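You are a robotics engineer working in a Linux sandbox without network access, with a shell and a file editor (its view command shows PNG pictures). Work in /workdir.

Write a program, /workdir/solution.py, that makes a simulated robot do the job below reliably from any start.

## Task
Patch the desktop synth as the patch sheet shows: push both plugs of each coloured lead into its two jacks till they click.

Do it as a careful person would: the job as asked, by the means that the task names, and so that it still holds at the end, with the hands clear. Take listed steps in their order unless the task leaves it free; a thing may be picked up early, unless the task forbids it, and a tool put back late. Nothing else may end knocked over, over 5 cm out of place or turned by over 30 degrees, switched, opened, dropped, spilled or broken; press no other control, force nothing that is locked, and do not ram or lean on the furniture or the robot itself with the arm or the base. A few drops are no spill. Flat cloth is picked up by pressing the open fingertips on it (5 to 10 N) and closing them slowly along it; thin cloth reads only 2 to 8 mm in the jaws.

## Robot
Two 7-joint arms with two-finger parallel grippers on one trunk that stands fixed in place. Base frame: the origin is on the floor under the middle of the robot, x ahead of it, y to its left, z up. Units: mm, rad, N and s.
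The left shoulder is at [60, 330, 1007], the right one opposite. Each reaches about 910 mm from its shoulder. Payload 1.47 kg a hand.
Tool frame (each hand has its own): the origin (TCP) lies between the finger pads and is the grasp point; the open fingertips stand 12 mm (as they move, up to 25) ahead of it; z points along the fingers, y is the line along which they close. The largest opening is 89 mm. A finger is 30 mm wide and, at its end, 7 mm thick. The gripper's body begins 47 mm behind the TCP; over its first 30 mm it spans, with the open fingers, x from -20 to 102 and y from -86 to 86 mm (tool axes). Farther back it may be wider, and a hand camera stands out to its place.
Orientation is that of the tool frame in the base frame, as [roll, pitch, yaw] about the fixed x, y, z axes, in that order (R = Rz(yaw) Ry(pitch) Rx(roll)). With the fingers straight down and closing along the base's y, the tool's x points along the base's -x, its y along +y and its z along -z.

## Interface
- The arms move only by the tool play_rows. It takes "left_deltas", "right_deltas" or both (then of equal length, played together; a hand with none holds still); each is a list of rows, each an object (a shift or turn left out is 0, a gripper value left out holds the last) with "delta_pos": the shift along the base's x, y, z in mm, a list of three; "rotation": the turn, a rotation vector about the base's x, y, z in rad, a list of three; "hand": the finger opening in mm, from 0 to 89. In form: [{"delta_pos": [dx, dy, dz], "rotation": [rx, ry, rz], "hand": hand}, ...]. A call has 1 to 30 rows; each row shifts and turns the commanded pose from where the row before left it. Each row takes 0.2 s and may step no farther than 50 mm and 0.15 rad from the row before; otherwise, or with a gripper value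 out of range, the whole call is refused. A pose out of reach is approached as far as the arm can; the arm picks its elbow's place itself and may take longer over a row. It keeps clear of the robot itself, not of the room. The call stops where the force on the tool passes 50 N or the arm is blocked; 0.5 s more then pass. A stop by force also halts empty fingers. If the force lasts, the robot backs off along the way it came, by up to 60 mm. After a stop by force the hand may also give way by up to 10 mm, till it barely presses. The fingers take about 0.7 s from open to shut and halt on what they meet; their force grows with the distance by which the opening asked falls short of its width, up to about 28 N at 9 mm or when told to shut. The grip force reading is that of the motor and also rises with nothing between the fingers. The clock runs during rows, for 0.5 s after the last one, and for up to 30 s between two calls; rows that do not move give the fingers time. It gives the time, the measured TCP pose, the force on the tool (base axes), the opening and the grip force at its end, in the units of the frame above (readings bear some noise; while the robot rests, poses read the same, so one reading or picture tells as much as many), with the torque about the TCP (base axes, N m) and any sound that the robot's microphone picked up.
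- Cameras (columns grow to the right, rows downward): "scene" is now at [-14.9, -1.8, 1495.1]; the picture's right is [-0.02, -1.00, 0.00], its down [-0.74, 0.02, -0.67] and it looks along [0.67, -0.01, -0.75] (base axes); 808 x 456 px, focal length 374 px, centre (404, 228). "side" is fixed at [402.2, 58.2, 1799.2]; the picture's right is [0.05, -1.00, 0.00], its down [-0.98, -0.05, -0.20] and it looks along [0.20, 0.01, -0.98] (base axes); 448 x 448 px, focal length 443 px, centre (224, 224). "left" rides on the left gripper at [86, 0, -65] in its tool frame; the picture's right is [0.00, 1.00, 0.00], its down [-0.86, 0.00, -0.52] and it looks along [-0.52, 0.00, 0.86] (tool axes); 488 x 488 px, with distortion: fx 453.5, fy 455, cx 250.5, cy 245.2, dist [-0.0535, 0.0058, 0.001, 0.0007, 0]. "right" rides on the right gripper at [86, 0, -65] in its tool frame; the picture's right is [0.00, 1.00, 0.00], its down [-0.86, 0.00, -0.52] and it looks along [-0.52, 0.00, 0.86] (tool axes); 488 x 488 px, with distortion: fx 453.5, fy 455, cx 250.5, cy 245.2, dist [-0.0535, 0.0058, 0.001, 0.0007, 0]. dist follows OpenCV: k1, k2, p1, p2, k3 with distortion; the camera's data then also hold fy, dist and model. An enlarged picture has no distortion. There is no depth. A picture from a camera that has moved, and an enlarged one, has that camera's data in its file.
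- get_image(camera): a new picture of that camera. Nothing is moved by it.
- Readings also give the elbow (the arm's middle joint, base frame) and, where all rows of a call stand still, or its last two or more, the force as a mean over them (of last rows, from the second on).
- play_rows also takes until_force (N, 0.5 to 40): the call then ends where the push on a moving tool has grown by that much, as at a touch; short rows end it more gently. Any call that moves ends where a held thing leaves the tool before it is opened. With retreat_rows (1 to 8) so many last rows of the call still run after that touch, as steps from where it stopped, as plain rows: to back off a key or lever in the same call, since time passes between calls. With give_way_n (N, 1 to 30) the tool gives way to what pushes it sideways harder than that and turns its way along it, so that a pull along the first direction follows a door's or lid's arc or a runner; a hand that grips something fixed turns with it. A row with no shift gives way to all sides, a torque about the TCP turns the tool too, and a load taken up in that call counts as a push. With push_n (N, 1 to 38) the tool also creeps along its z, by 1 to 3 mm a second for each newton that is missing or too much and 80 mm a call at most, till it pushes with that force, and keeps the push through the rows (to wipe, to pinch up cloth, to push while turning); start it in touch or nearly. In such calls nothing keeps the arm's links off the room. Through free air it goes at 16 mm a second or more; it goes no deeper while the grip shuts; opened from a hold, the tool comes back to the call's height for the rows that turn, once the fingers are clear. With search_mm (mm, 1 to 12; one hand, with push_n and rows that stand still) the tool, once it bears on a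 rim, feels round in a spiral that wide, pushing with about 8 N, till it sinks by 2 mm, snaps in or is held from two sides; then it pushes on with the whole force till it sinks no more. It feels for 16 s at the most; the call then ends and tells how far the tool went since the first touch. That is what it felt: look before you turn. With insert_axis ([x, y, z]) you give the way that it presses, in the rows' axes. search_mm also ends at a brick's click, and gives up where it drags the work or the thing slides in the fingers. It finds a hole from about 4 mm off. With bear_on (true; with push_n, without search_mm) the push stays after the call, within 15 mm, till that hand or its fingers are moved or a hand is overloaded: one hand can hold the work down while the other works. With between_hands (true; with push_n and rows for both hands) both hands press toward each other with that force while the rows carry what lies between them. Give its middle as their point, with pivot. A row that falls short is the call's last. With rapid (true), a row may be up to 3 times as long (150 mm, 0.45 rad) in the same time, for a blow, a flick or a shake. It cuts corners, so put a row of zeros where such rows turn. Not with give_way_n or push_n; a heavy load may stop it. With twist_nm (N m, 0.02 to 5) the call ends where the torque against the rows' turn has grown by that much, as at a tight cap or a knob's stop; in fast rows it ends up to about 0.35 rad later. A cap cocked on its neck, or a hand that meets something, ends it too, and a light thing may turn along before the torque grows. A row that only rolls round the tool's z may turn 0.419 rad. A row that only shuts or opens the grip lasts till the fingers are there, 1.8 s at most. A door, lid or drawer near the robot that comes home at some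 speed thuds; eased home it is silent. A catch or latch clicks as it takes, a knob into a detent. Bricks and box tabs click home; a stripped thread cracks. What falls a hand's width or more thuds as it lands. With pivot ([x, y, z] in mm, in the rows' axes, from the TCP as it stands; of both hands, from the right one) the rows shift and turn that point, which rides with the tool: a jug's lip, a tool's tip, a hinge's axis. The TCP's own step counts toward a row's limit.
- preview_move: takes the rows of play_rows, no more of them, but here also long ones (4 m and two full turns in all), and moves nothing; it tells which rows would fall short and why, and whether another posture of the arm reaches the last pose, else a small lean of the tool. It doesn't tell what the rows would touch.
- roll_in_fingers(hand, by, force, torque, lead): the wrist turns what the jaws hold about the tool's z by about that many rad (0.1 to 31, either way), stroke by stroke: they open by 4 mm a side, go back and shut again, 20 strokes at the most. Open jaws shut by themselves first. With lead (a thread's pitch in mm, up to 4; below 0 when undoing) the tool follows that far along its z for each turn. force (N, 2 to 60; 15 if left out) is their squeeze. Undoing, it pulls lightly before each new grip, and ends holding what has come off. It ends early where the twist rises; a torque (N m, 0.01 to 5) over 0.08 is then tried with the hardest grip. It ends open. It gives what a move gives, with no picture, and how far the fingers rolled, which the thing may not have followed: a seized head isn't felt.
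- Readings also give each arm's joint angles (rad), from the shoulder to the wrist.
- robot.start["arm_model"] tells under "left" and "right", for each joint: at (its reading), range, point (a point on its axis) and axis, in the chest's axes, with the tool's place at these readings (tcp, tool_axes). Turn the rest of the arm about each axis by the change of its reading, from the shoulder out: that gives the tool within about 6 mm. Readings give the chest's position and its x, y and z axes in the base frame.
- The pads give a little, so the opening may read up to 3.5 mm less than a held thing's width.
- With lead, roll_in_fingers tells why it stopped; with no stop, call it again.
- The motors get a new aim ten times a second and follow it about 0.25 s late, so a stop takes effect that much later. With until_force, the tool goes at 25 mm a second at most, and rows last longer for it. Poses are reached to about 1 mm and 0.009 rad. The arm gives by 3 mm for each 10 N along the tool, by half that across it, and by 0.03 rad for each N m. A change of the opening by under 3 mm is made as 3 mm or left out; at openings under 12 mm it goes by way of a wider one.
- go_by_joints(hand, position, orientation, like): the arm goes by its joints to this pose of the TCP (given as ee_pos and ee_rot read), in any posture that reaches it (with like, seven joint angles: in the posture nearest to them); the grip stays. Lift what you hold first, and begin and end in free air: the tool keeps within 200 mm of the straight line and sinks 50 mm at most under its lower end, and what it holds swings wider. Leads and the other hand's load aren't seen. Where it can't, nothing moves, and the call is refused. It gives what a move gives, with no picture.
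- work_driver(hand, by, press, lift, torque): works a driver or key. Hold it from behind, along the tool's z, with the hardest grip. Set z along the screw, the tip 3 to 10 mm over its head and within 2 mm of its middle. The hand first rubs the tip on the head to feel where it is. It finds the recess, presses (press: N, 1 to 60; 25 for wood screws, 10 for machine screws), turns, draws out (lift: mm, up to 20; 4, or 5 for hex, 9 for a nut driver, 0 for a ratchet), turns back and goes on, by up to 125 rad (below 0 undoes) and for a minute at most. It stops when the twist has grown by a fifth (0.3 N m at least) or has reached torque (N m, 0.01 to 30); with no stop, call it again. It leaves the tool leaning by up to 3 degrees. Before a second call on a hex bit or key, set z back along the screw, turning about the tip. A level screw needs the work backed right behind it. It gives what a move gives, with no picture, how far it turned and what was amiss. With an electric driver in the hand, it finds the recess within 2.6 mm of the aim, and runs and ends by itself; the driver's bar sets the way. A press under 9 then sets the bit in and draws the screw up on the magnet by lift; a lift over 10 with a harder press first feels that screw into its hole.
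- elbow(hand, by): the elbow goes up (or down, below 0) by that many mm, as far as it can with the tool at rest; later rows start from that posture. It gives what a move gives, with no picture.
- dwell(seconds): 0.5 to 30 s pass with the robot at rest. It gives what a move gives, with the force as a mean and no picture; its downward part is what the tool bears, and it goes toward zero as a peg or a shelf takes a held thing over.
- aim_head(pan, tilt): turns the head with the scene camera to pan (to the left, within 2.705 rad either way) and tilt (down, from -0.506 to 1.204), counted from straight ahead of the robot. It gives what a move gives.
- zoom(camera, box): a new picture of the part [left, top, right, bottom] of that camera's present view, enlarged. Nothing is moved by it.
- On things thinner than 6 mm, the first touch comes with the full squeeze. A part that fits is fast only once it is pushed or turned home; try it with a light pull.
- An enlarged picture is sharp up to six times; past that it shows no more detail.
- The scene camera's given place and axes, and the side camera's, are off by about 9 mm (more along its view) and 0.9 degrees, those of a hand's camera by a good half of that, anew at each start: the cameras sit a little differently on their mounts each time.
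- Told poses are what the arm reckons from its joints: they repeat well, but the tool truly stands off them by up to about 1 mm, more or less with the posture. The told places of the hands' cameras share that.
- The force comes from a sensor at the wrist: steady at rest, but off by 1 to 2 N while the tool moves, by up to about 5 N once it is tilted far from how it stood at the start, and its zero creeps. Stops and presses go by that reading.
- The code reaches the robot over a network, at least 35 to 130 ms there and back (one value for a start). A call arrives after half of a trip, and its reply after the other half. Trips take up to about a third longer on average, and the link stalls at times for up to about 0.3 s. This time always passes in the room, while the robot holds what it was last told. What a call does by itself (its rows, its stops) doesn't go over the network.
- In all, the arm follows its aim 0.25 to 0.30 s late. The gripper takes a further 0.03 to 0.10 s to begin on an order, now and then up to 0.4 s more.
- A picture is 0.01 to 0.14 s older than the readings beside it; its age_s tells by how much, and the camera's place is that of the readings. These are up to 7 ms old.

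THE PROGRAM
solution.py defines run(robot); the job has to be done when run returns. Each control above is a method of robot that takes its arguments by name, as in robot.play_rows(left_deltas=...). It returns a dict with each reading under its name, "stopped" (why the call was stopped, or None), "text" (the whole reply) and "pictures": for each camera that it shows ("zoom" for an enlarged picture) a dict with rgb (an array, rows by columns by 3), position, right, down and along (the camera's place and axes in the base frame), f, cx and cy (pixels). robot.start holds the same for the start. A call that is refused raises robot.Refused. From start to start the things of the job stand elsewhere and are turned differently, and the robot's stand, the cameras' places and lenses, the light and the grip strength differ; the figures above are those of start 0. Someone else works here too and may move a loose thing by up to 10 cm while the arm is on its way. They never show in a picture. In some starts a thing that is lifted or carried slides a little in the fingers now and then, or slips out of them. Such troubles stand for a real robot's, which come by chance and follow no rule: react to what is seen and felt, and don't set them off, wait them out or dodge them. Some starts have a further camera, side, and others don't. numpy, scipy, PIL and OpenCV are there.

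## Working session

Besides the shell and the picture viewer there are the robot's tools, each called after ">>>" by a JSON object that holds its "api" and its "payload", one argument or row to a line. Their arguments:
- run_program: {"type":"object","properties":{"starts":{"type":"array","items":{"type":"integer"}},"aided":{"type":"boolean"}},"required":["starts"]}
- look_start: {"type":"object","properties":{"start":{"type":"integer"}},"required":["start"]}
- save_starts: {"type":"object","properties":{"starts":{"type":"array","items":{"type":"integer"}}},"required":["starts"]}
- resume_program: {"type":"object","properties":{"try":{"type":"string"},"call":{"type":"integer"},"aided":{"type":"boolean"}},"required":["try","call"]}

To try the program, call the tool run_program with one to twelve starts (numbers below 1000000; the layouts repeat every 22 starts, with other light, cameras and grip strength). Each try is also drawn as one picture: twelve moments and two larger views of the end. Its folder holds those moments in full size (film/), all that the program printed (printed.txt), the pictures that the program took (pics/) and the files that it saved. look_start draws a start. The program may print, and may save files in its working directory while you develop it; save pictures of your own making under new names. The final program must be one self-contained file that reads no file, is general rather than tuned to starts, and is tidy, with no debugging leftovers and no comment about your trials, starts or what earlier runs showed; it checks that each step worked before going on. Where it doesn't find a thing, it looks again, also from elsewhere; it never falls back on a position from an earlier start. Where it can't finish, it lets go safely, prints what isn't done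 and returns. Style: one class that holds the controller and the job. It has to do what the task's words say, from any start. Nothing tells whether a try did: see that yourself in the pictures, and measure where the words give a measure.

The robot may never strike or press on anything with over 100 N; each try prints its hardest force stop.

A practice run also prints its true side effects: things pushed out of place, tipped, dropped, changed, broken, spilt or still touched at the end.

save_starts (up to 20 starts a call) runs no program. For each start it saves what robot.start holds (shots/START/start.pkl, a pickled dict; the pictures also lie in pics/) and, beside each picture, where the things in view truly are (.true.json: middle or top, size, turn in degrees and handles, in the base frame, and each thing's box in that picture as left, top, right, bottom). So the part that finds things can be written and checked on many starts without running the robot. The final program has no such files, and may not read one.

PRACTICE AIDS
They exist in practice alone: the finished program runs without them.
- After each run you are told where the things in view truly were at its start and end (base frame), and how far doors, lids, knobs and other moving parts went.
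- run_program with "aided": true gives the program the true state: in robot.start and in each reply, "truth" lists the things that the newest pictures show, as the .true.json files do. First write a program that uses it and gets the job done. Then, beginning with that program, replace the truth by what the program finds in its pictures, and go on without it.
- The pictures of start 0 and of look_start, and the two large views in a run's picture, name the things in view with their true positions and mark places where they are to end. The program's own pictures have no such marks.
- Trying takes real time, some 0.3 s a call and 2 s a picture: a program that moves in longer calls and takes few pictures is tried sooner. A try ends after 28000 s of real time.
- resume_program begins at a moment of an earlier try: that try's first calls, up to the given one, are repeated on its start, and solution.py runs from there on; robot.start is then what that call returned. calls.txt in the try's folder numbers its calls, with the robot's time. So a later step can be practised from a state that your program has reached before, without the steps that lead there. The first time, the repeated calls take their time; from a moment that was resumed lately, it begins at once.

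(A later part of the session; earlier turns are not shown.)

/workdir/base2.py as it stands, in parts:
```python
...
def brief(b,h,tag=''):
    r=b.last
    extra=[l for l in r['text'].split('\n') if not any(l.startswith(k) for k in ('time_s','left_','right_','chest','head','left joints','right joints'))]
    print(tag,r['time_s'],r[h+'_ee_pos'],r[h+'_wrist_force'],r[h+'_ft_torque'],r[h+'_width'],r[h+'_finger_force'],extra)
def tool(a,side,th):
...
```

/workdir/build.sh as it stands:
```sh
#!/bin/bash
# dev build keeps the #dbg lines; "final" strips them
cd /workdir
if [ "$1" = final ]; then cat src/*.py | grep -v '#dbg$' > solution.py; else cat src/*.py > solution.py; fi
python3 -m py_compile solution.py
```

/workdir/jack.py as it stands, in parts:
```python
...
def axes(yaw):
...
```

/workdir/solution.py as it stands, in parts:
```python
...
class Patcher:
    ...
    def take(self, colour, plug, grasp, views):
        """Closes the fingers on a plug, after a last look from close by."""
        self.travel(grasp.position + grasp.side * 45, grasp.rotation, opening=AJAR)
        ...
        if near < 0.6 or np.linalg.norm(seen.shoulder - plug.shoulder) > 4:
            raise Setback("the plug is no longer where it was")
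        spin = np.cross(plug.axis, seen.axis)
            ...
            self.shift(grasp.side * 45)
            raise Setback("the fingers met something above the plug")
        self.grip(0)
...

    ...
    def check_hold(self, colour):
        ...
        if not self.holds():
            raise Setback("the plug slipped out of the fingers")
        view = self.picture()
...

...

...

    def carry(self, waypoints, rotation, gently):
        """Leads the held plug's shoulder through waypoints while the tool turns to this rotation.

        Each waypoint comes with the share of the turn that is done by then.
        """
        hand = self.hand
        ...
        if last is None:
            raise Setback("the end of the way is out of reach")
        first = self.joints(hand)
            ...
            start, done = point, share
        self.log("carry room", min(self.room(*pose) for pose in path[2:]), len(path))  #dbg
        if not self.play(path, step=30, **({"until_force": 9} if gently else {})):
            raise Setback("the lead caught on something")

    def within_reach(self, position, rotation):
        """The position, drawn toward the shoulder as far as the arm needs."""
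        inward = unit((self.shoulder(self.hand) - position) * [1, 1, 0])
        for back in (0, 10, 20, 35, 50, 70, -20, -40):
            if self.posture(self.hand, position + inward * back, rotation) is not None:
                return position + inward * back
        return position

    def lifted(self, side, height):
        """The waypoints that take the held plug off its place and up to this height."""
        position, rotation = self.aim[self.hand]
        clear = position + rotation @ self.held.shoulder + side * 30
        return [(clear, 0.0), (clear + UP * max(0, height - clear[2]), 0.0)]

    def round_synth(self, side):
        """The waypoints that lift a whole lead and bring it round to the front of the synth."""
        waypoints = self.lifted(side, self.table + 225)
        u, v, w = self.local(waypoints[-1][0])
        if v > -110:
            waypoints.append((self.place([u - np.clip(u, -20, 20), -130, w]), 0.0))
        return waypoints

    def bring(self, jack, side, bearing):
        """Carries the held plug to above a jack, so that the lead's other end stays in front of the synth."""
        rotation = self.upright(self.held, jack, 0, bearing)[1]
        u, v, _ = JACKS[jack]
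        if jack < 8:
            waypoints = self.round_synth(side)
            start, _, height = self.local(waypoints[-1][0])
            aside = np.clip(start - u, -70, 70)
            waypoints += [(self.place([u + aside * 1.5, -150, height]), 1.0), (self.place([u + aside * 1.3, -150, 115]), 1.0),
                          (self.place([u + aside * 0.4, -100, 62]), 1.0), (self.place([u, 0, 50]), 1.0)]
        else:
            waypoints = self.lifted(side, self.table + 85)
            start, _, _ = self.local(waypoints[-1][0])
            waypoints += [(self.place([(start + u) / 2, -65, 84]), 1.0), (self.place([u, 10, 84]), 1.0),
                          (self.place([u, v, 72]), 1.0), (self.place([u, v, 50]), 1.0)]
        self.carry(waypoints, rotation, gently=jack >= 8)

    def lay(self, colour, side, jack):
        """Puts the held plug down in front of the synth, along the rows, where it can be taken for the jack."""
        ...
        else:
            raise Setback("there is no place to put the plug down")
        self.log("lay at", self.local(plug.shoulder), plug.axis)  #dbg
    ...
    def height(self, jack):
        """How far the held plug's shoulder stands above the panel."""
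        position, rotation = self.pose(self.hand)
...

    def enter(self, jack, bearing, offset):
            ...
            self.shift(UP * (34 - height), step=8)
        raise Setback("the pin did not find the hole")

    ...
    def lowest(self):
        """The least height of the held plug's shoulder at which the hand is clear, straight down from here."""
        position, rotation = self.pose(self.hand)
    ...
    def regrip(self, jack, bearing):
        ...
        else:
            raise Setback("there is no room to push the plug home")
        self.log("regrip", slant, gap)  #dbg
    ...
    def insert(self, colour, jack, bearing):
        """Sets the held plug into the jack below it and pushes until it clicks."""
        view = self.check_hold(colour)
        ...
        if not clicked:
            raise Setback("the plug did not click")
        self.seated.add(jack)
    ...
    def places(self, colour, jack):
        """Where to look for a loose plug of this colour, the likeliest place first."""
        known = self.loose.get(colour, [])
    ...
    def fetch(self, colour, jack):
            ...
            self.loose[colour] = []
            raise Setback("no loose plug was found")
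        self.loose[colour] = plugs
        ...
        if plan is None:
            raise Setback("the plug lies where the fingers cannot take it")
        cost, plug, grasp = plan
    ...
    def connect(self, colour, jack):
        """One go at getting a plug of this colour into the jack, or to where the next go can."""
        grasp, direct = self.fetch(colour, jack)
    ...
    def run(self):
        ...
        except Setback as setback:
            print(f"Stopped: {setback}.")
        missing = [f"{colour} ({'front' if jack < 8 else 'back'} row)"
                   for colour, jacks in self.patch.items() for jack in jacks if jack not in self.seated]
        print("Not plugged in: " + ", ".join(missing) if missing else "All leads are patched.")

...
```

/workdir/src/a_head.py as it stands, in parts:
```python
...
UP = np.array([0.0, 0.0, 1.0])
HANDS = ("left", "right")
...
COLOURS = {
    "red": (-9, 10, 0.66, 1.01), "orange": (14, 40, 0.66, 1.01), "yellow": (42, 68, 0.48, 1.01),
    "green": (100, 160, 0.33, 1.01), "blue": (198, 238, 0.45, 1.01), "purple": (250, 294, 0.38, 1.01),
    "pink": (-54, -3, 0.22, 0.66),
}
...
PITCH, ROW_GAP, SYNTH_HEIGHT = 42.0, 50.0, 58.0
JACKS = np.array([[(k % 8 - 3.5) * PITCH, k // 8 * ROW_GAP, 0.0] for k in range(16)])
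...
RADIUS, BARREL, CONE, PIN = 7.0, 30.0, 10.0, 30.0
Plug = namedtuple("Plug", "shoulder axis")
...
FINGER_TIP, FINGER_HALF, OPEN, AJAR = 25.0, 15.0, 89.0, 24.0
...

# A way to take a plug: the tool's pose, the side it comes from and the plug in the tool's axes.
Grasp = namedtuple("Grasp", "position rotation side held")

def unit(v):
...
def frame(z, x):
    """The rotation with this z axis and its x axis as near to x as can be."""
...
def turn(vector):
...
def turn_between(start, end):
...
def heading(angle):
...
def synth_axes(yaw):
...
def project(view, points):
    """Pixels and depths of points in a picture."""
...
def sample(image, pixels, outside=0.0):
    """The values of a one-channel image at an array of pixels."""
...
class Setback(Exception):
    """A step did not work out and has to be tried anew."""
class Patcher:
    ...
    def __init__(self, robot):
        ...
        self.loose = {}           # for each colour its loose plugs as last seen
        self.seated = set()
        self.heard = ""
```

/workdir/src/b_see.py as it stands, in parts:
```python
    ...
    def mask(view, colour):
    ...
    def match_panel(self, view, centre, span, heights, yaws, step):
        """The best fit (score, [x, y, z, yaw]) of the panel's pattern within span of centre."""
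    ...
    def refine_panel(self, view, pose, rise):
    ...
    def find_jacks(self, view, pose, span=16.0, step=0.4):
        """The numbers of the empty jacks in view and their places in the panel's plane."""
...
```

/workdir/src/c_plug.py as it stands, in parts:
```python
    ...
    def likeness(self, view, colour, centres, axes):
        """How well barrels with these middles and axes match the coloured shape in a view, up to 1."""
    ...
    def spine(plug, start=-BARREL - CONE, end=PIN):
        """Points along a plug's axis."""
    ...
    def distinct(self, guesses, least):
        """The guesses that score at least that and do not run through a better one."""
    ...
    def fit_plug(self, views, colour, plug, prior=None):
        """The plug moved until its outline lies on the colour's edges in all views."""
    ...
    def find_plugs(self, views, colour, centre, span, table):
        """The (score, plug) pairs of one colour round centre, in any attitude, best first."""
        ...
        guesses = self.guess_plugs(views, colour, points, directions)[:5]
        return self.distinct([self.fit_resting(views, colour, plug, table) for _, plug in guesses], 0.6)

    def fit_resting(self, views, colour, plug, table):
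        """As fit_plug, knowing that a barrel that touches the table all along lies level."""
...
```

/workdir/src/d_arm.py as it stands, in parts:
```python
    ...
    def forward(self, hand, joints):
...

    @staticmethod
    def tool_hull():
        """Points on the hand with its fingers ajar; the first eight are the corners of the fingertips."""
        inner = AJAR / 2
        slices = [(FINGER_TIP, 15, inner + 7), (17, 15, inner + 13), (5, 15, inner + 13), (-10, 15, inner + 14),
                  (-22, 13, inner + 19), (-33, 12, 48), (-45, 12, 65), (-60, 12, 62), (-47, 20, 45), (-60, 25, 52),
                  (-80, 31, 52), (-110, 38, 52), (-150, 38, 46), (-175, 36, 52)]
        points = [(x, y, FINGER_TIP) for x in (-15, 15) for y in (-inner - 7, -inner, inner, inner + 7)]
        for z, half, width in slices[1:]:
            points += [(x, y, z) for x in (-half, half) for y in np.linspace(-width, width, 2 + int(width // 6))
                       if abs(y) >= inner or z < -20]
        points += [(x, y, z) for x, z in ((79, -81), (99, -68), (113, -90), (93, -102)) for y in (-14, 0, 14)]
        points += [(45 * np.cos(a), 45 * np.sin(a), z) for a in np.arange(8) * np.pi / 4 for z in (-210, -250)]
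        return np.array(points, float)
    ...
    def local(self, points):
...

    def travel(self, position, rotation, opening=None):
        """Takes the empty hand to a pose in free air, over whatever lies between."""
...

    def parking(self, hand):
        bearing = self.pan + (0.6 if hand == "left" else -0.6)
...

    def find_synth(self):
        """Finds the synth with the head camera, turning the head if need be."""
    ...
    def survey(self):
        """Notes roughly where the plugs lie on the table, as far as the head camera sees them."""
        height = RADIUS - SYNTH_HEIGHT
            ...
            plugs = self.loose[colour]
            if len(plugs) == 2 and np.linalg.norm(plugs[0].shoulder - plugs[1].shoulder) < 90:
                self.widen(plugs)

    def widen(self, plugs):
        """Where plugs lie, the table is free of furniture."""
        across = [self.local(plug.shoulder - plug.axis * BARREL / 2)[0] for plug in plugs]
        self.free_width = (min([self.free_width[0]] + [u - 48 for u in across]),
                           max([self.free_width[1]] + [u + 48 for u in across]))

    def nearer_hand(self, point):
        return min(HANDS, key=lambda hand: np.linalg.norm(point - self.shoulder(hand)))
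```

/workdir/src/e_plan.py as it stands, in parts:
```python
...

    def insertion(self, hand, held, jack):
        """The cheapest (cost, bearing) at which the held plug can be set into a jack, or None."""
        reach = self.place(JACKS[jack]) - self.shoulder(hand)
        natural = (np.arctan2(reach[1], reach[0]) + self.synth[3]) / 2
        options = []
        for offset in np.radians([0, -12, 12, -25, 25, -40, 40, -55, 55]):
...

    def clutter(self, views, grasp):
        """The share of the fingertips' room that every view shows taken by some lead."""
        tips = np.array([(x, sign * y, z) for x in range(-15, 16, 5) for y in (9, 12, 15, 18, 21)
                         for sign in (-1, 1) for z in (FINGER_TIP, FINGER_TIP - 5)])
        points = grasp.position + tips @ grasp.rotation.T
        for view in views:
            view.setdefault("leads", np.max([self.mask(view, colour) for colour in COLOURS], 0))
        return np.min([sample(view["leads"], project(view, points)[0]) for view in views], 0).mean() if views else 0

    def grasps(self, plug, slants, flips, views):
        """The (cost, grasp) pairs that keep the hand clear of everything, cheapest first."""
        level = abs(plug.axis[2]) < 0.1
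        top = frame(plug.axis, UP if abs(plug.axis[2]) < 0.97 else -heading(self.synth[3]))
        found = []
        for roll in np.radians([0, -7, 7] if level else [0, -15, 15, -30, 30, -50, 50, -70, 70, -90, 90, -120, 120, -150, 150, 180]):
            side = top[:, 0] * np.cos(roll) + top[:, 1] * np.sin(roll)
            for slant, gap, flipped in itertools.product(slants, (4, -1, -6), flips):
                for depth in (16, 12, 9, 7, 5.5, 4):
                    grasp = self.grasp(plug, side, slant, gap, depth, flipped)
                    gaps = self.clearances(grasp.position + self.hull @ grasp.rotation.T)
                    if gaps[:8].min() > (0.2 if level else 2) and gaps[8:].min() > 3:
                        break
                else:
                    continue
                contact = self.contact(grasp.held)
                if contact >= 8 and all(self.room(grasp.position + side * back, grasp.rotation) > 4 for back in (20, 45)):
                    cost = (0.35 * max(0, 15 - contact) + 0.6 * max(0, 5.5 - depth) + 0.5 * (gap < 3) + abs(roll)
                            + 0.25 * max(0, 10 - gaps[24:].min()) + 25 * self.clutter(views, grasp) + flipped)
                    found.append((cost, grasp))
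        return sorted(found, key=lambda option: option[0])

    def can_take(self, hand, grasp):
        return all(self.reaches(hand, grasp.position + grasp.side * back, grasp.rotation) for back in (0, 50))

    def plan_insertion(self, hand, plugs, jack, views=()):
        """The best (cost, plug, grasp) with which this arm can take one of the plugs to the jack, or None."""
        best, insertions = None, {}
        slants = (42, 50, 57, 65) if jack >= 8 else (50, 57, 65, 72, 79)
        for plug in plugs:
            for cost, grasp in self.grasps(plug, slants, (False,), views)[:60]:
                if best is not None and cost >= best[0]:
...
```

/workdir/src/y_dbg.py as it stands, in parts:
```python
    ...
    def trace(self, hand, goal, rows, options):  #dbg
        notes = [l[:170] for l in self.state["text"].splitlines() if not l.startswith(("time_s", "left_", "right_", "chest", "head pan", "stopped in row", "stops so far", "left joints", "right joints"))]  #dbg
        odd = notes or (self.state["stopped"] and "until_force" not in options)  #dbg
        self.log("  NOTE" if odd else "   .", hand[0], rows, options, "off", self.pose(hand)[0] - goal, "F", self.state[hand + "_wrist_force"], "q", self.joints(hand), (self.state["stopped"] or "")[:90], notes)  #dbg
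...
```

```bash
cd /workdir && python3 - <<'E'
import re
def sub(f,a,b):
    s=open('src/'+f).read()
    assert s.count(a)==1,(f,a,s.count(a))
    open('src/'+f,'w').write(s.replace(a,b))
def between(f,a,b,new):
    s=open('src/'+f).read()
    i=s.index(a); j=s.index(b,i) if b else len(s)
    open('src/'+f,'w').write(s[:i]+new+s[j:])

sub('a_head.py','''# A way to take a plug: the tool's pose, the side it comes from and the plug in the tool's axes.
Grasp = namedtuple("Grasp", "position rotation side held")''','''# A way to take a plug: the tool's pose, the side it comes from, the plug in the tool's axes and the opening.
Grasp = namedtuple("Grasp", "position rotation side held opening")
POOR = 6.0  # grasps that cost this much are a last resort''')
sub('a_head.py','''        self.seated = set()
''','''        self.missed = []          # where the fingers lately failed to take a plug
        self.seated = set()
''')
sub('c_plug.py','''        return self.distinct([self.fit_resting(views, colour, plug, table) for _, plug in guesses], 0.6)''',
'''        fits = [self.fit_resting(views, colour, plug, table) for _, plug in guesses]
        return self.distinct([(score, plug) for score, plug in fits if self.spine(plug)[:, 2].min() > table - 3], 0.6)''')

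between('d_arm.py','    def travel(','    def parking(','''    def within_reach(self, position, rotation):
        """The position, drawn toward the shoulder or away from it as far as the arm needs."""
        inward = unit((self.shoulder(self.hand) - position) * [1, 1, 0])
        for back in (0, 10, 20, 35, 50, 70, -20, -40, -70):
            if self.posture(self.hand, position + inward * back, rotation) is not None:
                return position + inward * back
        return position

    def way(self, position, rotation):
        """The (room, end, joints) of the best swing from here to a pose or to above it."""
        ways = [(-np.inf, None, None)]
        for lift in (0, 40, 80, 130, 190):
            end = self.within_reach(position + UP * lift, rotation)
            joints = self.posture(self.hand, end, rotation)
            if joints is not None:
                poses = self.between(self.hand, self.joints(self.hand), joints)
                ways.append((min(self.room(*pose, cords=True) for pose in poses), end, joints))
                if ways[-1][0] > 25:
                    break
        return max(ways, key=lambda way: way[0])

    def travel(self, position, rotation, opening=None):
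        """Takes the empty hand to a pose in free air, over whatever lies between."""
        room, end, joints = self.way(position, rotation)
        for _ in range(4):
            here, turned = self.aim[self.hand]
            higher = self.within_reach(here + UP * 45, turned)
            if room > 25 or self.posture(self.hand, higher, turned) is None:
                break
            self.move(higher)
            room, end, joints = self.way(position, rotation)
        if room < 10:
            self.log("via parking", room)  #dbg
            hub = self.parking(self.hand)
            leave, above, posture = self.way(*hub)
            if leave > -15:
                self.swing(self.hand, above, hub[1], posture)
                room, end, joints = self.way(position, rotation)
        if room < -5:
            raise Setback("there is no free way for the arm")
        self.swing(self.hand, end, rotation, joints)
        if (opening is not None and abs(opening - self.width()) > 3) or np.linalg.norm(end - position) > 1:
            if not self.play([(position, rotation)] * 3, opening=opening):
                raise Setback("the hand was stopped on its way down")

''')
sub('d_arm.py','''    def find_synth(self):''','''    def follow_synth(self):
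        """Looks whether the synth has been moved; the jacks that are seen empty."""
        view = self.look(self.place([0, 35, 0]), 400, 20, 0)
        if view is None:
            return []
        x, y, z, yaw = pose = self.synth
        stayed = self.match_panel(view, pose[:3], 3, [z], [yaw], 3.0)[0]
        score, rough = self.match_panel(view, pose[:3], 120, [z], yaw + np.radians(np.arange(-30, 31, 2)), 3.0)
        if score > max(0.55, stayed + 0.08):
            pose = self.refine_panel(view, rough, 0)[1]
        numbers, places = self.find_jacks(view, pose)
        empty = np.array([k not in self.seated for k in numbers], bool)

        def misfit(change):
            jacks = pose[:3] + np.append(change[:2], 0) + JACKS[numbers] @ synth_axes(pose[3] + change[2] / 150).T
            return np.append((jacks - places)[empty, :2].ravel(), change * [0.05, 0.05, 0.2])

        change = least_squares(misfit, np.zeros(3), loss="soft_l1", f_scale=0.4).x
        change = pose + [change[0], change[1], 0, change[2] / 150] - self.synth
        self.log("follow", round(stayed, 2), round(score, 2), numbers, change * [1, 1, 1, 150])  #dbg
        if np.linalg.norm(change * [1, 1, 0, 150]) > 0.9:
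            self.synth_by_hand = {hand: known + change for hand, known in self.synth_by_hand.items()}
            self.synth = self.synth_by_hand[self.hand]
        return numbers

    def find_synth(self):''')
sub('d_arm.py','''            if len(plugs) == 2 and np.linalg.norm(plugs[0].shoulder - plugs[1].shoulder) < 90:
                self.widen(plugs)
''','''            if len(plugs) == 2 and np.linalg.norm(plugs[0].shoulder - plugs[1].shoulder) < 90:
                self.widen(plugs)
        cords = {colour: points[sample(self.mask(view, colour), project(view, points)[0]) > 0.5] for colour in COLOURS}

        def rank(colour):
            others = [self.spine(plug) for name, plugs in self.loose.items() if name != colour for plug in plugs]
            pinned = len(cords[colour]) and any(cdist(other, cords[colour]).min() < 4 for other in others)
            places = [self.local(plug.shoulder) for plug in self.loose[colour]]
            return np.mean([v + abs(u) / 3 for u, v, _ in places] or [500]) + 120 * pinned

        self.log("ranks", {colour: round(rank(colour)) for colour in COLOURS})  #dbg
        return sorted(COLOURS, key=rank)
''')
sub('d_arm.py','''        """Notes roughly where the plugs lie on the table, as far as the head camera sees them."""''',
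'''        """Notes roughly where the plugs lie, as far as the head camera sees them; the colours in the order to take them.

        Leads in front of the synth come first, but not from under the plugs of another one.
        """''')

between('e_plan.py','    @staticmethod\n    def grasp(','    @staticmethod\n    def contact','''    @staticmethod
    def grasp(plug, side, slant, gap, depth, flipped=False):
        """The grasp from one side with the fingers at slant (degrees) to the plug, the camera at its cord end.

        The fingertips end gap short of the shoulder and reach depth past the plug's axis.
        """
        sine, cosine = np.sin(np.radians(slant)), np.cos(np.radians(slant))
        rotation = frame(plug.axis * cosine - side * sine, (-plug.axis * sine - side * cosine) * (-1 if flipped else 1))
        position = (plug.shoulder - plug.axis * (gap + FINGER_HALF * sine + FINGER_TIP * cosine)
                    + side * (FINGER_HALF * abs(cosine) + FINGER_TIP * sine - depth))
        return Grasp(position, rotation, side, Plug((plug.shoulder - position) @ rotation, plug.axis @ rotation), AJAR)

''')
between('e_plan.py','    def clutter(',None,'''    def clutter(self, views, grasp):
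        """The share of the fingertips' room that every view shows taken by some lead."""
        tips = np.array([(x, sign * (grasp.opening / 2 + y), z) for x in range(-15, 16, 5) for y in (0, 2.5, 5, 7.5, 9.5)
                         for sign in (-1, 1) for z in (FINGER_TIP, FINGER_TIP - 5)])
        points = grasp.position + tips @ grasp.rotation.T
        for view in views:
            if "leads" not in view:
                view["leads"] = np.max([self.mask(view, colour) for colour in COLOURS], 0)
        return np.min([sample(view["leads"], project(view, points)[0]) for view in views], 0).mean() if views else 0

    def grasps(self, plug, slants, gaps, flips, views):
        """The (cost, grasp) pairs that keep the hand clear of everything, cheapest first."""
        level = abs(plug.axis[2]) < 0.1
        top = frame(plug.axis, UP if abs(plug.axis[2]) < 0.97 else -heading(self.synth[3]))
        found = []
        for roll in np.radians([0, -7, 7] if level else [0, -15, 15, -30, 30, -50, 50, -70, 70, -90, 90, -120, 120, -150, 150, 180]):
            side = top[:, 0] * np.cos(roll) + top[:, 1] * np.sin(roll)
            for slant, gap, flipped in itertools.product(slants, gaps, flips):
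                for depth in (16, 12, 9, 6.7, 5.5, 4):
                    grasp = self.grasp(plug, side, slant, gap, depth, flipped)
                    rooms = self.clearances(grasp.position + self.hull @ grasp.rotation.T)
                    if rooms[:8].min() > (-1 if level else 2) and rooms[8:].min() > 3:
                        break
                else:
                    continue
                thin = not -20 < gap < BARREL
                contact = 10 if thin else self.contact(grasp.held)
                if contact < 8 or any(self.room(grasp.position + side * back, grasp.rotation) < 4 for back in (20, 45)):
                    continue
                choices = [grasp._replace(opening=opening) for opening in ((16.0, 12.0) if thin else (AJAR, 19.0))]
                shares = [self.clutter(views, choice) for choice in choices]
                narrow = int(shares[1] + 0.01 < shares[0])
                missed = any(np.linalg.norm(grasp.position - place) < 7 for place in self.missed)
                cost = (0.35 * max(0, 15 - contact) + 0.6 * max(0, 5.5 - depth) + 0.5 * (gap < 3) + abs(roll) + flipped
                        + 0.25 * max(0, 10 - rooms[24:].min()) + 45 * shares[narrow] + 0.3 * narrow + POOR * missed)
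                found.append((cost, choices[narrow]))
        return sorted(found, key=lambda option: option[0])

    def can_take(self, hand, grasp):
        return all(self.reaches(hand, grasp.position + grasp.side * back, grasp.rotation) for back in (0, 50))

    def twists(self, plugs, grasp, jack):
        """Whether this grasp leaves the lead's other end on the side away from its jack, which kinks the cord."""
        partners = dict(self.patch.values())
        if jack not in partners or len(plugs) != 2:
            return False
        aside = (np.mean([plug.shoulder for plug in plugs], 0) - grasp.position) @ grasp.rotation[:, 1]
        return aside * (JACKS[partners[jack]] - JACKS[jack])[0] < 0

    def plan_insertion(self, hand, plugs, jack, views=()):
        """The best (cost, plug, grasp) with which this arm can take one of the plugs to the jack, or None."""
        best, insertions = None, {}
        slants = (42, 50, 57, 65) if jack >= 8 else (50, 57, 65, 72, 79)
        for plug in plugs:
            for cost, grasp in self.grasps(plug, slants, (4, -1, -6), (False,), views)[:60]:
                if cost >= POOR or (best is not None and cost >= best[0]):
                    break
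                key = tuple(np.round(grasp.held.shoulder, 1))
                if key not in insertions:
                    insertions[key] = self.insertion(hand, grasp.held, jack)
                if insertions[key]:
                    cost += insertions[key][0] + 3 * self.twists(plugs, grasp, jack)
                    if (best is None or cost < best[0]) and self.can_take(hand, grasp):
                        best = (cost, plug, grasp)
        return best

    def plan_shift(self, hand, plugs, views=()):
        """The best (cost, plug, grasp) with which this arm can take one of the plugs at all, if need be by cord or pin."""
        options = []
        for plug in plugs:
            options += [(cost, plug, grasp) for cost, grasp in
                        self.grasps(plug, (90, 78, 102, 65, 115, 50, 130), (4, -1, -8, 12), (False, True), views)[:80]]
            options += [(cost + 1, plug, grasp) for cost, grasp in
                        self.grasps(plug, (90, 75, 105), (36, 46, -33), (False, True), views)[:60]]
        options.sort(key=lambda option: option[0])
        return next((option for option in options if self.can_take(hand, option[2])), None)

''')
E
cat > src/f_act.py <<'E'
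    # ---- taking a plug ----

    def observe(self, colour, centre):
        """Looks at a place from two sides; the plugs of this colour there that are not seated, and the views."""
        views = []
        for ahead, aside in ((24, 14), (6, -14), (30, -16), (10, 18)):
            view = self.look(centre, 235, ahead, aside)
            views += [view] if view else []
            if len(views) < 2:
                continue
            found = self.find_plugs(views[-2:], colour, centre, 105, self.table)
            self.log("found", colour, [(round(float(s), 2), self.local(p.shoulder).round(1), p.axis) for s, p in found])  #dbg
            taken = self.place(JACKS[sorted(self.seated)])
            plugs = [plug for score, plug in found
                     if score > 0.74 and np.all(np.linalg.norm(taken - plug.shoulder, axis=1) > 10)]
            if plugs or self.mask(views[-1], colour).sum() < 500:
                return plugs, views[-2:]
        return [], views

    def take(self, colour, plug, grasp, views):
        """Closes the fingers on a plug, after a last look from close by."""
        self.travel(grasp.position + grasp.side * 45, grasp.rotation, opening=grasp.opening)
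        close = self.picture()
        score, seen = self.fit_resting(views + [close], colour, plug, self.table)
        near = self.likeness(close, colour, seen.shoulder - seen.axis * BARREL / 2, seen.axis)
        self.log("close", score, near, seen.shoulder - plug.shoulder, seen.axis - plug.axis)  #dbg
        self.missed.append(grasp.position)
        if near < 0.6 or np.linalg.norm(seen.shoulder - plug.shoulder) > 4:
            raise Setback("the plug is no longer where it was")
        spin = turn(np.cross(plug.axis, seen.axis) * UP)
        middle, moved = (p.shoulder - p.axis * BARREL / 2 for p in (plug, seen))
        position, rotation = moved + spin @ (grasp.position - middle), spin @ grasp.rotation
        self.move(position + grasp.side * 14, rotation, step=15)
        on_table = (position + self.hull[:8] @ rotation.T)[:, 2].min() < self.table + 3
        if not self.move(position - UP * 3 * on_table, step=2.5, until_force=3):
            self.shift(grasp.side * 1.2)
        short = (self.pose(self.hand)[0] - position) @ grasp.side
        self.log("touch", short, self.force())  #dbg
        if short > 4:
            self.shift(grasp.side * 45)
            raise Setback("the fingers met something above the plug")
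        self.grip(0)
        position, rotation = self.pose(self.hand)
        self.held = Plug((seen.shoulder - position) @ rotation * [1, 0, 1], unit(seen.axis @ rotation * [1, 0, 1]))
        self.log("grip", self.width(), self.held.shoulder, np.degrees(np.arctan2(self.held.axis[0], self.held.axis[2])), self.contact(self.held))  #dbg
        if not self.holds():
            self.let_go(grasp.side * 45)
            raise Setback("the fingers did not close on the plug alone")
        self.missed = []

    def holds(self):
        """Whether the opening fits the part of the plug that should be between the fingers."""
        least, most = (12.3, 15.6) if self.contact(self.held) > 4 else (1.5, 15.6)
        return least < self.width() < most

    def let_go(self, retreat):
        self.grip(AJAR)
        self.held = None
        self.shift(retreat, step=15)

    def held_plug(self):
        position, rotation = self.pose(self.hand)
        return Plug(position + rotation @ self.held.shoulder, rotation @ self.held.axis)

    # ---- carrying ----

    def anchor(self, colour):
        """The jack in which one end of this lead is seated, or None."""
        return next((jack for jack in self.patch[colour] if jack in self.seated), None)

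    def carry(self, waypoints, rotation, gently):
        """Leads the held plug's shoulder through waypoints while the tool turns to this rotation.

        Each waypoint comes with the share of the turn that is done by then.
        """
        hand = self.hand
        position, turned = self.aim[hand]
        first = self.posture(hand, self.within_reach(position, turned), turned)
        last = self.posture(hand, waypoints[-1][0] - rotation @ self.held.shoulder, rotation)
        if last is None:
            raise Setback("the end of the way is out of reach")
        first = self.joints(hand) if first is None else first
        start, done, path = position + turned @ self.held.shoulder, 0.0, []
        for point, share in waypoints:
            count = 1 + int(max(np.linalg.norm(point - start) / 30, (share - done) * abs(last - first).max() / 0.1))
            for t in np.linspace(0, 1, count + 1)[1:]:
                part = done + (share - done) * t
                now = turned if part == 0 else rotation if part == 1 else self.forward(hand, first + (last - first) * part)[1]
                path.append((self.within_reach(start + (point - start) * t - now @ self.held.shoulder, now), now))
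            start, done = point, share
        self.log("carry room", min(self.room(*pose) for pose in path[2:]), len(path))  #dbg
        going = self.play(path, step=30, **({"until_force": 9} if gently else {}))
        if not self.holds():
            raise Setback("the plug slipped out of the fingers")
        if not going:
            raise Setback("the lead caught on something")

    def lifted(self, side, height):
        """The waypoints that take the held plug off its place, up to this height and out from over the synth."""
        shoulder, axis = self.held_plug()
        over = self.clearances((shoulder + axis * PIN) * [1, 1, 0] + UP * (self.synth[2] - 5)) < 0
        clear = shoulder + (UP * 35 if over else side * 30)
        top = clear + UP * max(0, (max(height, self.synth[2] + 84) if over else height) - clear[2])
        u, _, w = self.local(top)
        return [(clear, 0.0), (top, 0.0)] + [(self.place([u, -70, w]), 0.0)] * int(over)

    def round_synth(self, side):
        """The waypoints that lift a whole lead and bring it round to the front of the synth."""
        waypoints = self.lifted(side, self.table + 225)
        u, v, w = self.local(waypoints[-1][0])
        if v > -110:
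            waypoints.append((self.place([u - np.clip(u, -20, 20), -130, w]), 0.0))
        return waypoints

    def bring(self, colour, jack, side, bearing):
        """Carries the held plug to above a jack, so that a loose other end stays in front of the synth."""
        rotation = self.upright(self.held, jack, 0, bearing)[1]
        u, v, _ = JACKS[jack]
        tethered = self.anchor(colour) is not None
        if tethered:
            waypoints = self.lifted(side, self.table + 85)
            start, _, _ = self.local(waypoints[-1][0])
            waypoints += [(self.place([(start + u) / 2, -65, 84]), 1.0), (self.place([u, v - 40, 84]), 1.0),
                          (self.place([u, v, 72]), 1.0)]
        else:
            waypoints = self.round_synth(side)
            start, _, height = self.local(waypoints[-1][0])
            aside = np.clip(start - u, -70, 70)
            waypoints += [(self.place([u + aside * 1.5, -150, height]), 1.0), (self.place([u + aside * 1.3, -150, 115]), 1.0),
                          (self.place([u + aside * 0.4, -100, 62]), 1.0)]
        self.carry(waypoints + [(self.place([u, v, 50]), 1.0)], rotation, gently=tethered)

    def rests(self, colour):
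        """The (cost, plug) pairs for where the held plug may be put down in front of the synth."""
        right, away, _ = synth_axes(self.synth[3]).T
        middle = JACKS[self.patch[colour][0]][0]
        if self.anchor(colour) is not None:
            options = [(abs(u) / 40, Plug(self.place([middle + u, -72, -34]), unit(-away - UP + right * u / 90)))
                       for u in (0, -25, 25, -50, 50)]
        else:
            options = []
        others = [self.spine(plug, -130) for name, plugs in self.loose.items() if name != colour for plug in plugs]
        present = self.held_plug().axis
        for u, v, angle in itertools.product((-70, -35, 0, 35, 70), (-105, -125), np.radians([-115, -90, 90, 115])):
            axis = heading(self.synth[3] + angle)
            plug = Plug(self.place([middle + u, v, RADIUS - SYNTH_HEIGHT]) + axis * BARREL / 2, axis)
            crowd = max([0] + [45 - cdist(self.spine(plug, -70), other).min() for other in others])
            options.append((2 + 0.15 * crowd + np.arccos(np.clip(axis @ present, -1, 1)) + abs(u) / 70, plug))
        return sorted(options, key=lambda option: option[0])

    def lay(self, colour, side, jack):
        """Puts the held plug down in front of the synth, where it can be taken for the jack."""
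        for _, plug in self.rests(colour):
            position, rotation = self.holding(self.held, plug.shoulder, plug.axis, UP)
            position = position + UP * max(0, self.table + 1 - (position + self.hull @ rotation.T)[:, 2].min())
            if (self.room(position + UP * 6, rotation) > 4 and self.can_take(self.hand, Grasp(position, rotation, UP, None, None))
                    and any(self.plan_insertion(hand, [plug], jack) for hand in HANDS)):
                break
        else:
            raise Setback("there is no place to put the plug down")
        self.log("lay at", self.local(plug.shoulder), plug.axis)  #dbg
        shoulder = position + rotation @ self.held.shoulder
        tethered = self.anchor(colour) is not None
        if tethered:
            waypoints = self.lifted(side, self.table + 85) + [(self.place(self.local(shoulder) * [1, 0, 0] + [0, -100, 35]), 1.0)]
        else:
            right = synth_axes(self.synth[3])[:, 0]
            behind = shoulder - right * np.sign(plug.axis @ right) * 130
            waypoints = self.round_synth(side) + [(behind + UP * 215, 1.0), (behind + UP * 150, 1.0), (shoulder + UP * 45, 1.0)]
        self.carry(waypoints + [(shoulder + UP * 12, 1.0)], rotation, gently=tethered)
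        if not self.shift(-UP * 15, step=2.5, until_force=3):
            self.shift(UP * 1.2)
        self.let_go(UP * 50)
        self.loose[colour] = [plug]

    # ---- plugging in ----

    def height(self):
        """How far the held plug's shoulder stands above the panel."""
        return self.held_plug().shoulder[2] - self.synth[2]

    def enter(self, jack, bearing, offset):
        """Dabs the pin where the hole is likeliest, until it drops in; near the hole it sinks a little."""
        position, rotation = self.upright(self.held, jack, 0, bearing)
        ahead, aside = np.meshgrid(np.arange(-14, 14.1, 0.5), np.arange(-6, 6.1, 0.5))
        spots = offset + ahead[..., None] * heading(bearing) + aside[..., None] * heading(bearing + np.pi / 2)
        belief = np.exp(-(ahead / 2) ** 2 - (aside / 1.4) ** 2) + 0.03 * np.exp(-(ahead / 8) ** 2 - (aside / 3.2) ** 2)
        flats = []
        for _ in range(30):
            chance = belief * np.exp(-np.var(flats, 0) * len(flats) / 0.5) if flats else belief
            spot = spots[np.unravel_index(cv2.GaussianBlur(chance, (0, 0), 1.5).argmax(), chance.shape)]
            self.move(position + spot + UP * 34, rotation, step=8)
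            self.move(position + spot + UP * 19, step=2, until_force=3.5)
            height = self.height()
            self.log("peck", (spot - offset) @ heading(bearing), (spot - offset) @ heading(bearing + np.pi / 2), height, self.force())  #dbg
            if not self.holds():
                raise Setback("the plug slipped out of the fingers")
            if height < 23.5:
                return
            self.shift(UP * (34 - height), step=8)
            distance = np.linalg.norm(spots - spot, axis=-1)
            belief = belief * np.clip(distance - 0.8, 0.02, 1)
            flats += [min(height, PIN) + np.clip(3.6 - distance, 0, 2.5)] * (height < PIN + 1.5)
        raise Setback("the pin did not find the hole")

    def press(self, lowest, rest):
        """Pushes the held plug straight down, at most to this height of its shoulder; True once it has clicked.

        The hand yields to side loads, since they would jam the pin and shift the synth. Rest is the force without load.
        """
        upright = self.aim[self.hand][1]
        clicked = False
        for _ in range(45):
            load, height = self.force() - rest, self.height()
            if clicked or height < lowest or load[2] > 40 or not self.holds():
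                break
            position, rotation = self.aim[self.hand]
            step = np.append(np.clip(load[:2] * 0.35, -2, 2), -np.clip(height - lowest, 1.5, 2.5))
            lean = turn_between(self.pose(self.hand)[1], upright)
            going = self.play([(position + step, turn(lean * 0.5) @ rotation)], step=5)
            self.log("press", self.height(), self.force() - rest, "cmd", self.aim[self.hand][0] - self.pose(self.hand)[0], "lean", lean, "T", self.state[self.hand + "_ft_torque"], self.heard)  #dbg
            clicked = "snap" in self.heard or "click" in self.heard
            if not going:
                break
        self.move(*self.pose(self.hand), step=6)
        return clicked

    def lowest(self):
        """The least height of the held plug's shoulder at which the hand is clear, straight down from here."""
        position, rotation = self.pose(self.hand)
        height = self.height()
        drops = np.arange(0, height + 3.1, 0.5)
        clear = [self.room(position - UP * drop, rotation) > -0.5 for drop in drops] + [False]
        return height - drops[max(clear.index(False) - 1, 0)]

    def pushing(self, shoulder, bearings, slant):
        """A grasp high on an upright plug's barrel, with which it can be pushed home from this place."""
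        drop = UP * (shoulder[2] - self.synth[2] + 2.5)
        for bearing, slant, gap in itertools.product(bearings, (min(slant, 60), 50, 42, 35, 28, 70), (6, 9)):
            grasp = self.grasp(Plug(shoulder, -UP), -heading(bearing), slant, gap, 17)
            if self.room(grasp.position - drop, grasp.rotation) > 1 and self.reaches(self.hand, grasp.position - drop, grasp.rotation):
                self.log("pushing", slant, gap)  #dbg
                return grasp
        raise Setback("there is no room to push the plug home")

    def push_home(self, grasp):
        """Grips the plug that stands in its jack and pushes it down; True once it has clicked."""
        self.move(grasp.position, grasp.rotation, step=8)
        rest = self.force()
        self.grip(0)
        self.held = grasp.held
        return self.holds() and self.press(self.lowest(), rest)

    def leave(self):
        """Lets go of the plug that stands in its jack and backs out along the fingers."""
        self.let_go(UP * 15 - self.aim[self.hand][1][:, 2] * 70)

    def insert(self, colour, jack, bearing):
        """Sets the held plug into the jack below it and pushes until it clicks."""
        view = self.picture()
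        self.in_hand(view, colour)  #dbg
        numbers, places = self.find_jacks(view, self.synth, span=4.0)
        offsets = [place - self.place(JACKS[k]) for k, place in zip(numbers, places) if k not in self.seated]
        offset = np.median(offsets + [np.zeros(3)], 0)
        self.log("hover", numbers, offset @ synth_axes(self.synth[3]))  #dbg
        rest = self.force()
        self.enter(jack, bearing, offset)
        lowest = self.lowest()
        clicked = self.press(lowest if lowest < -1 else max(lowest + 1.5, 11), rest)
        try:
            if not clicked:
                grasp = self.pushing(self.held_plug().shoulder, [bearing], np.degrees(np.arccos(self.held.axis[2])))
                self.grip(20)
                clicked = self.push_home(grasp)
        finally:
            self.leave()
        if not clicked:
            self.loose[colour] = [Plug(self.place(JACKS[jack]) + UP * 5, -UP)]
            raise Setback("the plug did not click")
        self.seated.add(jack)

    def finish(self, plug, jack):
        """Pushes home a plug that stands in its jack."""
        height = plug.shoulder[2] - self.synth[2]
        bearings = self.bearing(self.hand, jack) + np.radians([0, -20, 20, -45, 45])
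        grasp = self.pushing(plug.shoulder, bearings, 60)
        self.travel(grasp.position - grasp.rotation[:, 2] * 60, grasp.rotation, opening=AJAR)
        clicked = self.push_home(grasp)
        self.leave()
        if not clicked and height > 1.2:
            raise Setback("the plug did not click")
        self.seated.add(jack)

    def in_hand(self, view, colour):  #dbg
        position, rotation = self.pose(self.hand)  #dbg
        expected = self.held_plug()  #dbg
        def prior(plug):  #dbg
            shift, lean = (plug.shoulder - expected.shoulder) @ rotation, (plug.axis - expected.axis) @ rotation  #dbg
            return np.append(shift * [0.5, 1, 0.5], lean * [12, 60, 12])  #dbg
        score, plug = self.fit_plug([view], colour, expected, prior)  #dbg
        self.log("in hand", score, (plug.shoulder - expected.shoulder) @ rotation, (plug.axis - expected.axis) @ rotation)  #dbg
  #dbg
E
cat > src/g_job.py <<'E'
    # ---- the job ----

    def places(self, colour):
        """Where to look for a loose plug of this colour, the likeliest place first."""
        known = self.loose.get(colour, [])
        places = [np.mean([plug.shoulder - plug.axis * BARREL / 2 for plug in known], 0)] if known else []
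        if self.anchor(colour) is not None:
            u = JACKS[self.anchor(colour)][0]
            spots = [(u, -85, -30), (u, 30, 10), (u - 110, -70, -30), (u + 110, -70, -30), (u - 110, 50, 0), (u + 110, 50, 0)]
        else:
            height = RADIUS - SYNTH_HEIGHT
            spots = [(u, -125, height) for u in (0, -150, 150, -300, 300)]
            spots += [(u, v, height) for u in (-300, 300) for v in (20, 130)] + [(-90, 30, 10), (90, 30, 10)]
        return places + [self.place(spot) for spot in spots]

    def hand_for(self, colour, jack, place):
        """The arm that suits a plug near this place and its jack best."""
        def cost(hand):
            plan = self.plan_insertion(hand, self.loose.get(colour, []), jack)
            far = [np.linalg.norm((point - self.shoulder(hand))[:2]) for point in (place, self.place(JACKS[jack]))]
            return max(far[0], far[1] - 130) + (-200 if plan else 0) - 40 * (hand == self.hand)
        return min(HANDS, key=cost)

    def search(self, colour, jack):
        """The loose plugs of this colour and the views that show them."""
        for number, place in enumerate(self.places(colour)):
            self.use(self.hand_for(colour, jack, place))
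            if number == 0:
                self.follow_synth()
            plugs, views = self.observe(colour, place)
            if plugs:
                self.loose[colour] = plugs
                self.widen(plugs)
                return plugs, views
        self.loose[colour] = []
        raise Setback("no loose plug was found")

    def choose(self, colour, jack, plugs, views):
        """Picks the arm and the grasp: (plug, grasp, views, whether the grasp suits the jack)."""
        other = HANDS[1 - HANDS.index(self.hand)]
        direct = self.plan_insertion(self.hand, plugs, jack, views)
        plan = direct
        if not direct and not self.plan_insertion(other, plugs, jack, views):
            plan = self.plan_shift(self.hand, plugs, views)
        if not plan:
            self.use(other)
            plugs, views = self.observe(colour, plugs[0].shoulder)
            direct = self.plan_insertion(self.hand, plugs, jack, views)
            plan = direct or self.plan_shift(self.hand, plugs, views)
        if not plan:
            raise Setback("the plug lies where the fingers cannot take it")
        cost, plug, grasp = plan
        self.log("plan", self.hand, "direct" if direct else "shift", cost, self.local(plug.shoulder), grasp.side, grasp.held.shoulder, np.degrees(np.arccos(grasp.held.axis[2])), grasp.opening, self.twists(plugs, grasp, jack))  #dbg
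        return plug, grasp, views, direct is not None

    def connect(self, colour, jack):
        """One go at getting a plug of this colour into the jack, or to where the next go can."""
        plugs, views = self.search(colour, jack)
        for plug in plugs:
            u, v, w = self.local(plug.shoulder) - JACKS[jack]
            if np.hypot(u, v) < 4 and w < PIN - 4 and plug.axis[2] < -0.95:
                return self.finish(plug, jack)
        plug, grasp, views, direct = self.choose(colour, jack, plugs, views)
        self.take(colour, plug, grasp, views)
        self.loose[colour] = []
        insertion = self.insertion(self.hand, self.held, jack) if direct else None
        if insertion is None:
            return self.lay(colour, grasp.side, jack)
        self.bring(colour, jack, grasp.side, insertion[1])
        self.insert(colour, jack, insertion[1])

    def recover(self, colour, jack):
        """Frees the hand after a setback: a plug that it still holds is put down."""
        if self.held is None:
            return
        for _ in range(2):
            try:
                if self.holds():
                    return self.lay(colour, UP, jack)
            except Setback as setback:
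                self.log("SETBACK in recover", setback)  #dbg
        self.let_go(UP * 15 - self.aim[self.hand][1][:, 2] * 50)

    def prepare(self):
        """Finds the synth, reads the sheet and finds the leads; the colours in the order to take them."""
        for hand in HANDS:
            position, rotation = self.parking(hand)
            self.swing(hand, position, rotation, self.posture(hand, position, rotation))
        self.find_synth()
        self.find_patch()
        self.use(self.nearer_hand(self.synth[:3]))
        self.use(None)
        return self.survey()

    def patch_lead(self, colour):
        for jack in self.patch[colour]:
            for _ in range(5):
                if jack not in self.seated and (jack < 8 or self.anchor(colour) is not None):
                    self.log("==== ", colour, jack)  #dbg
                    try:
                        self.connect(colour, jack)
                    except Setback as setback:
                        self.log("SETBACK", colour, jack, setback)  #dbg
                        self.head_picture(self.place([(u, v, 0) for u in (-300, 300) for v in (-200, 200)]))  #dbg
                        self.recover(colour, jack)

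    def work(self):
        order = self.prepare()
        for colour in order:
            self.patch_lead(colour)
        self.use(None)
        self.head_picture(self.place([(u, v, 0) for u in (-300, 300) for v in (-200, 200)]))  #dbg

    def run(self):
        try:
            self.work()
        except Setback as setback:
            print(f"Stopped: {setback}.")
        missing = [f"{colour} ({'front' if jack < 8 else 'back'} row)"
                   for colour, jacks in self.patch.items() for jack in jacks if jack not in self.seated]
        print("Not plugged in: " + ", ".join(missing) if missing else "All leads are patched.")

E
python3 - <<'E'
s=open('/workdir/src/e_plan.py').read()
a='''        reach = self.place(JACKS[jack]) - self.shoulder(hand)
        natural = (np.arctan2(reach[1], reach[0]) + self.synth[3]) / 2
'''
assert a in s
s=s.replace(a,'''        natural = self.bearing(hand, jack)
''').replace('''    def insertion(self''','''    def bearing(self, hand, jack):
        """The direction in which the hand best points at a jack."""
        reach = self.place(JACKS[jack]) - self.shoulder(hand)
        return (np.arctan2(reach[1], reach[0]) + self.synth[3]) / 2

    def insertion(self''')
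open('/workdir/src/e_plan.py','w').write(s)
E
./build.sh
```

```text
(no output)
```

>>> {"api": "run_program", "payload": {
  "starts": [0]
}}

```text
start 0: the program crashed; ended at 245 s after 170 calls; force stops 0; side effects: ws yellow lead b is still touched; picture: runs/012_start0/film.png
truly, at the start (base frame, mm): red patch lead middle [769.0, -237.0, 733.0]; red patch plug middle [682.0, -211.0, 737.0], turned -45.0 degrees; red patch plug middle [680.0, -255.0, 737.0], turned 68.0 degrees; orange patch lead middle [820.0, 361.0, 733.0]; orange patch plug middle [733.0, 390.0, 737.0], turned -66.0 degrees; orange patch plug middle [730.0, 346.0, 737.0], turned 21.0 degrees; yellow patch lead middle [567.0, -243.0, 733.0]; yellow patch plug middle [583.0, -153.0, 737.0], turned -12.0 degrees; yellow patch plug middle [539.0, -157.0, 737.0], turned -41.0 degrees; green patch lead middle [586.0, 274.0, 733.0]; green patch plug middle [537.0, 197.0, 737.0], turned -2.0 degrees; green patch plug middle [579.0, 184.0, 737.0], turned 146.0 degrees; blue patch lead middle [810.0, 272.0, 733.0]; blue patch plug middle [721.0, 286.0, 737.0], turned -68.0 degrees; blue patch plug middle [725.0, 242.0, 737.0], turned 78.0 degrees; purple patch lead middle [541.0, -117.0, 733.0]
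truly, at the end (base frame, mm): red patch lead middle [769.0, -237.0, 733.0]; red patch plug middle [682.0, -211.0, 737.0], turned -45.0 degrees; red patch plug middle [680.0, -255.0, 737.0], turned 68.0 degrees; orange patch lead middle [820.0, 361.0, 733.0]; orange patch plug middle [733.0, 390.0, 737.0], turned -66.0 degrees; orange patch plug middle [730.0, 346.0, 737.0], turned 21.0 degrees; yellow patch lead middle [734.0, 121.0, 873.0]; yellow patch plug middle [682.0, 124.0, 794.0], turned -172.0 degrees; yellow patch plug middle [729.0, 78.0, 828.0], turned -175.0 degrees; green patch lead middle [721.0, -41.0, 867.0]; green patch plug middle [723.0, -5.0, 793.0], turned 131.0 degrees; green patch plug middle [670.0, -44.0, 793.0], turned 162.0 degrees; blue patch lead middle [810.0, 272.0, 733.0]; blue patch plug middle [721.0, 286.0, 737.0], turned -68.0 degrees; blue patch plug middle [725.0, 242.0, 737.0], turned 78.0 degrees; purple patch lead middle [541.0, -118.0, 733.0]
Traceback (most recent call last):
  File "solution.py", line 1384, in run
    Patcher(robot).run()
    ~~~~~~~~~~~~~~~~~~^^
  File "solution.py", line 1364, in run
    self.work()
    ~~~~~~~~~^^
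  File "solution.py", line 1358, in work
    self.patch_lead(colour)
    ~~~~~~~~~~~~~~~^^^^^^^^
  File "solution.py", line 1349, in patch_lead
    self.connect(colour, jack)
    ~~~~~~~~~~~~^^^^^^^^^^^^^^
  File "solution.py", line 1318, in connect
    self.insert(colour, jack, insertion[1])
    ~~~~~~~~~~~^^^^^^^^^^^^^^^^^^^^^^^^^^^^
  File "solution.py", line 1213, in insert
    self.enter(jack, bearing, offset)
    ~~~~~~~~~~^^^^^^^^^^^^^^^^^^^^^^^
  File "solution.py", line 1149, in enter
    flats += [min(height, PIN) + np.clip(3.6 - distance, 0, 2.5)] * (height < PIN + 1.5)
             ~~~~~~~~~~~~~~~~~~~~~~~~~~~~~~~~~~~~~~~~~~~~~~~~~~~~~^~~~~~~~~~~~~~~~~~~~~~
TypeError: can't multiply sequence by non-int of type 'numpy.bool'
```

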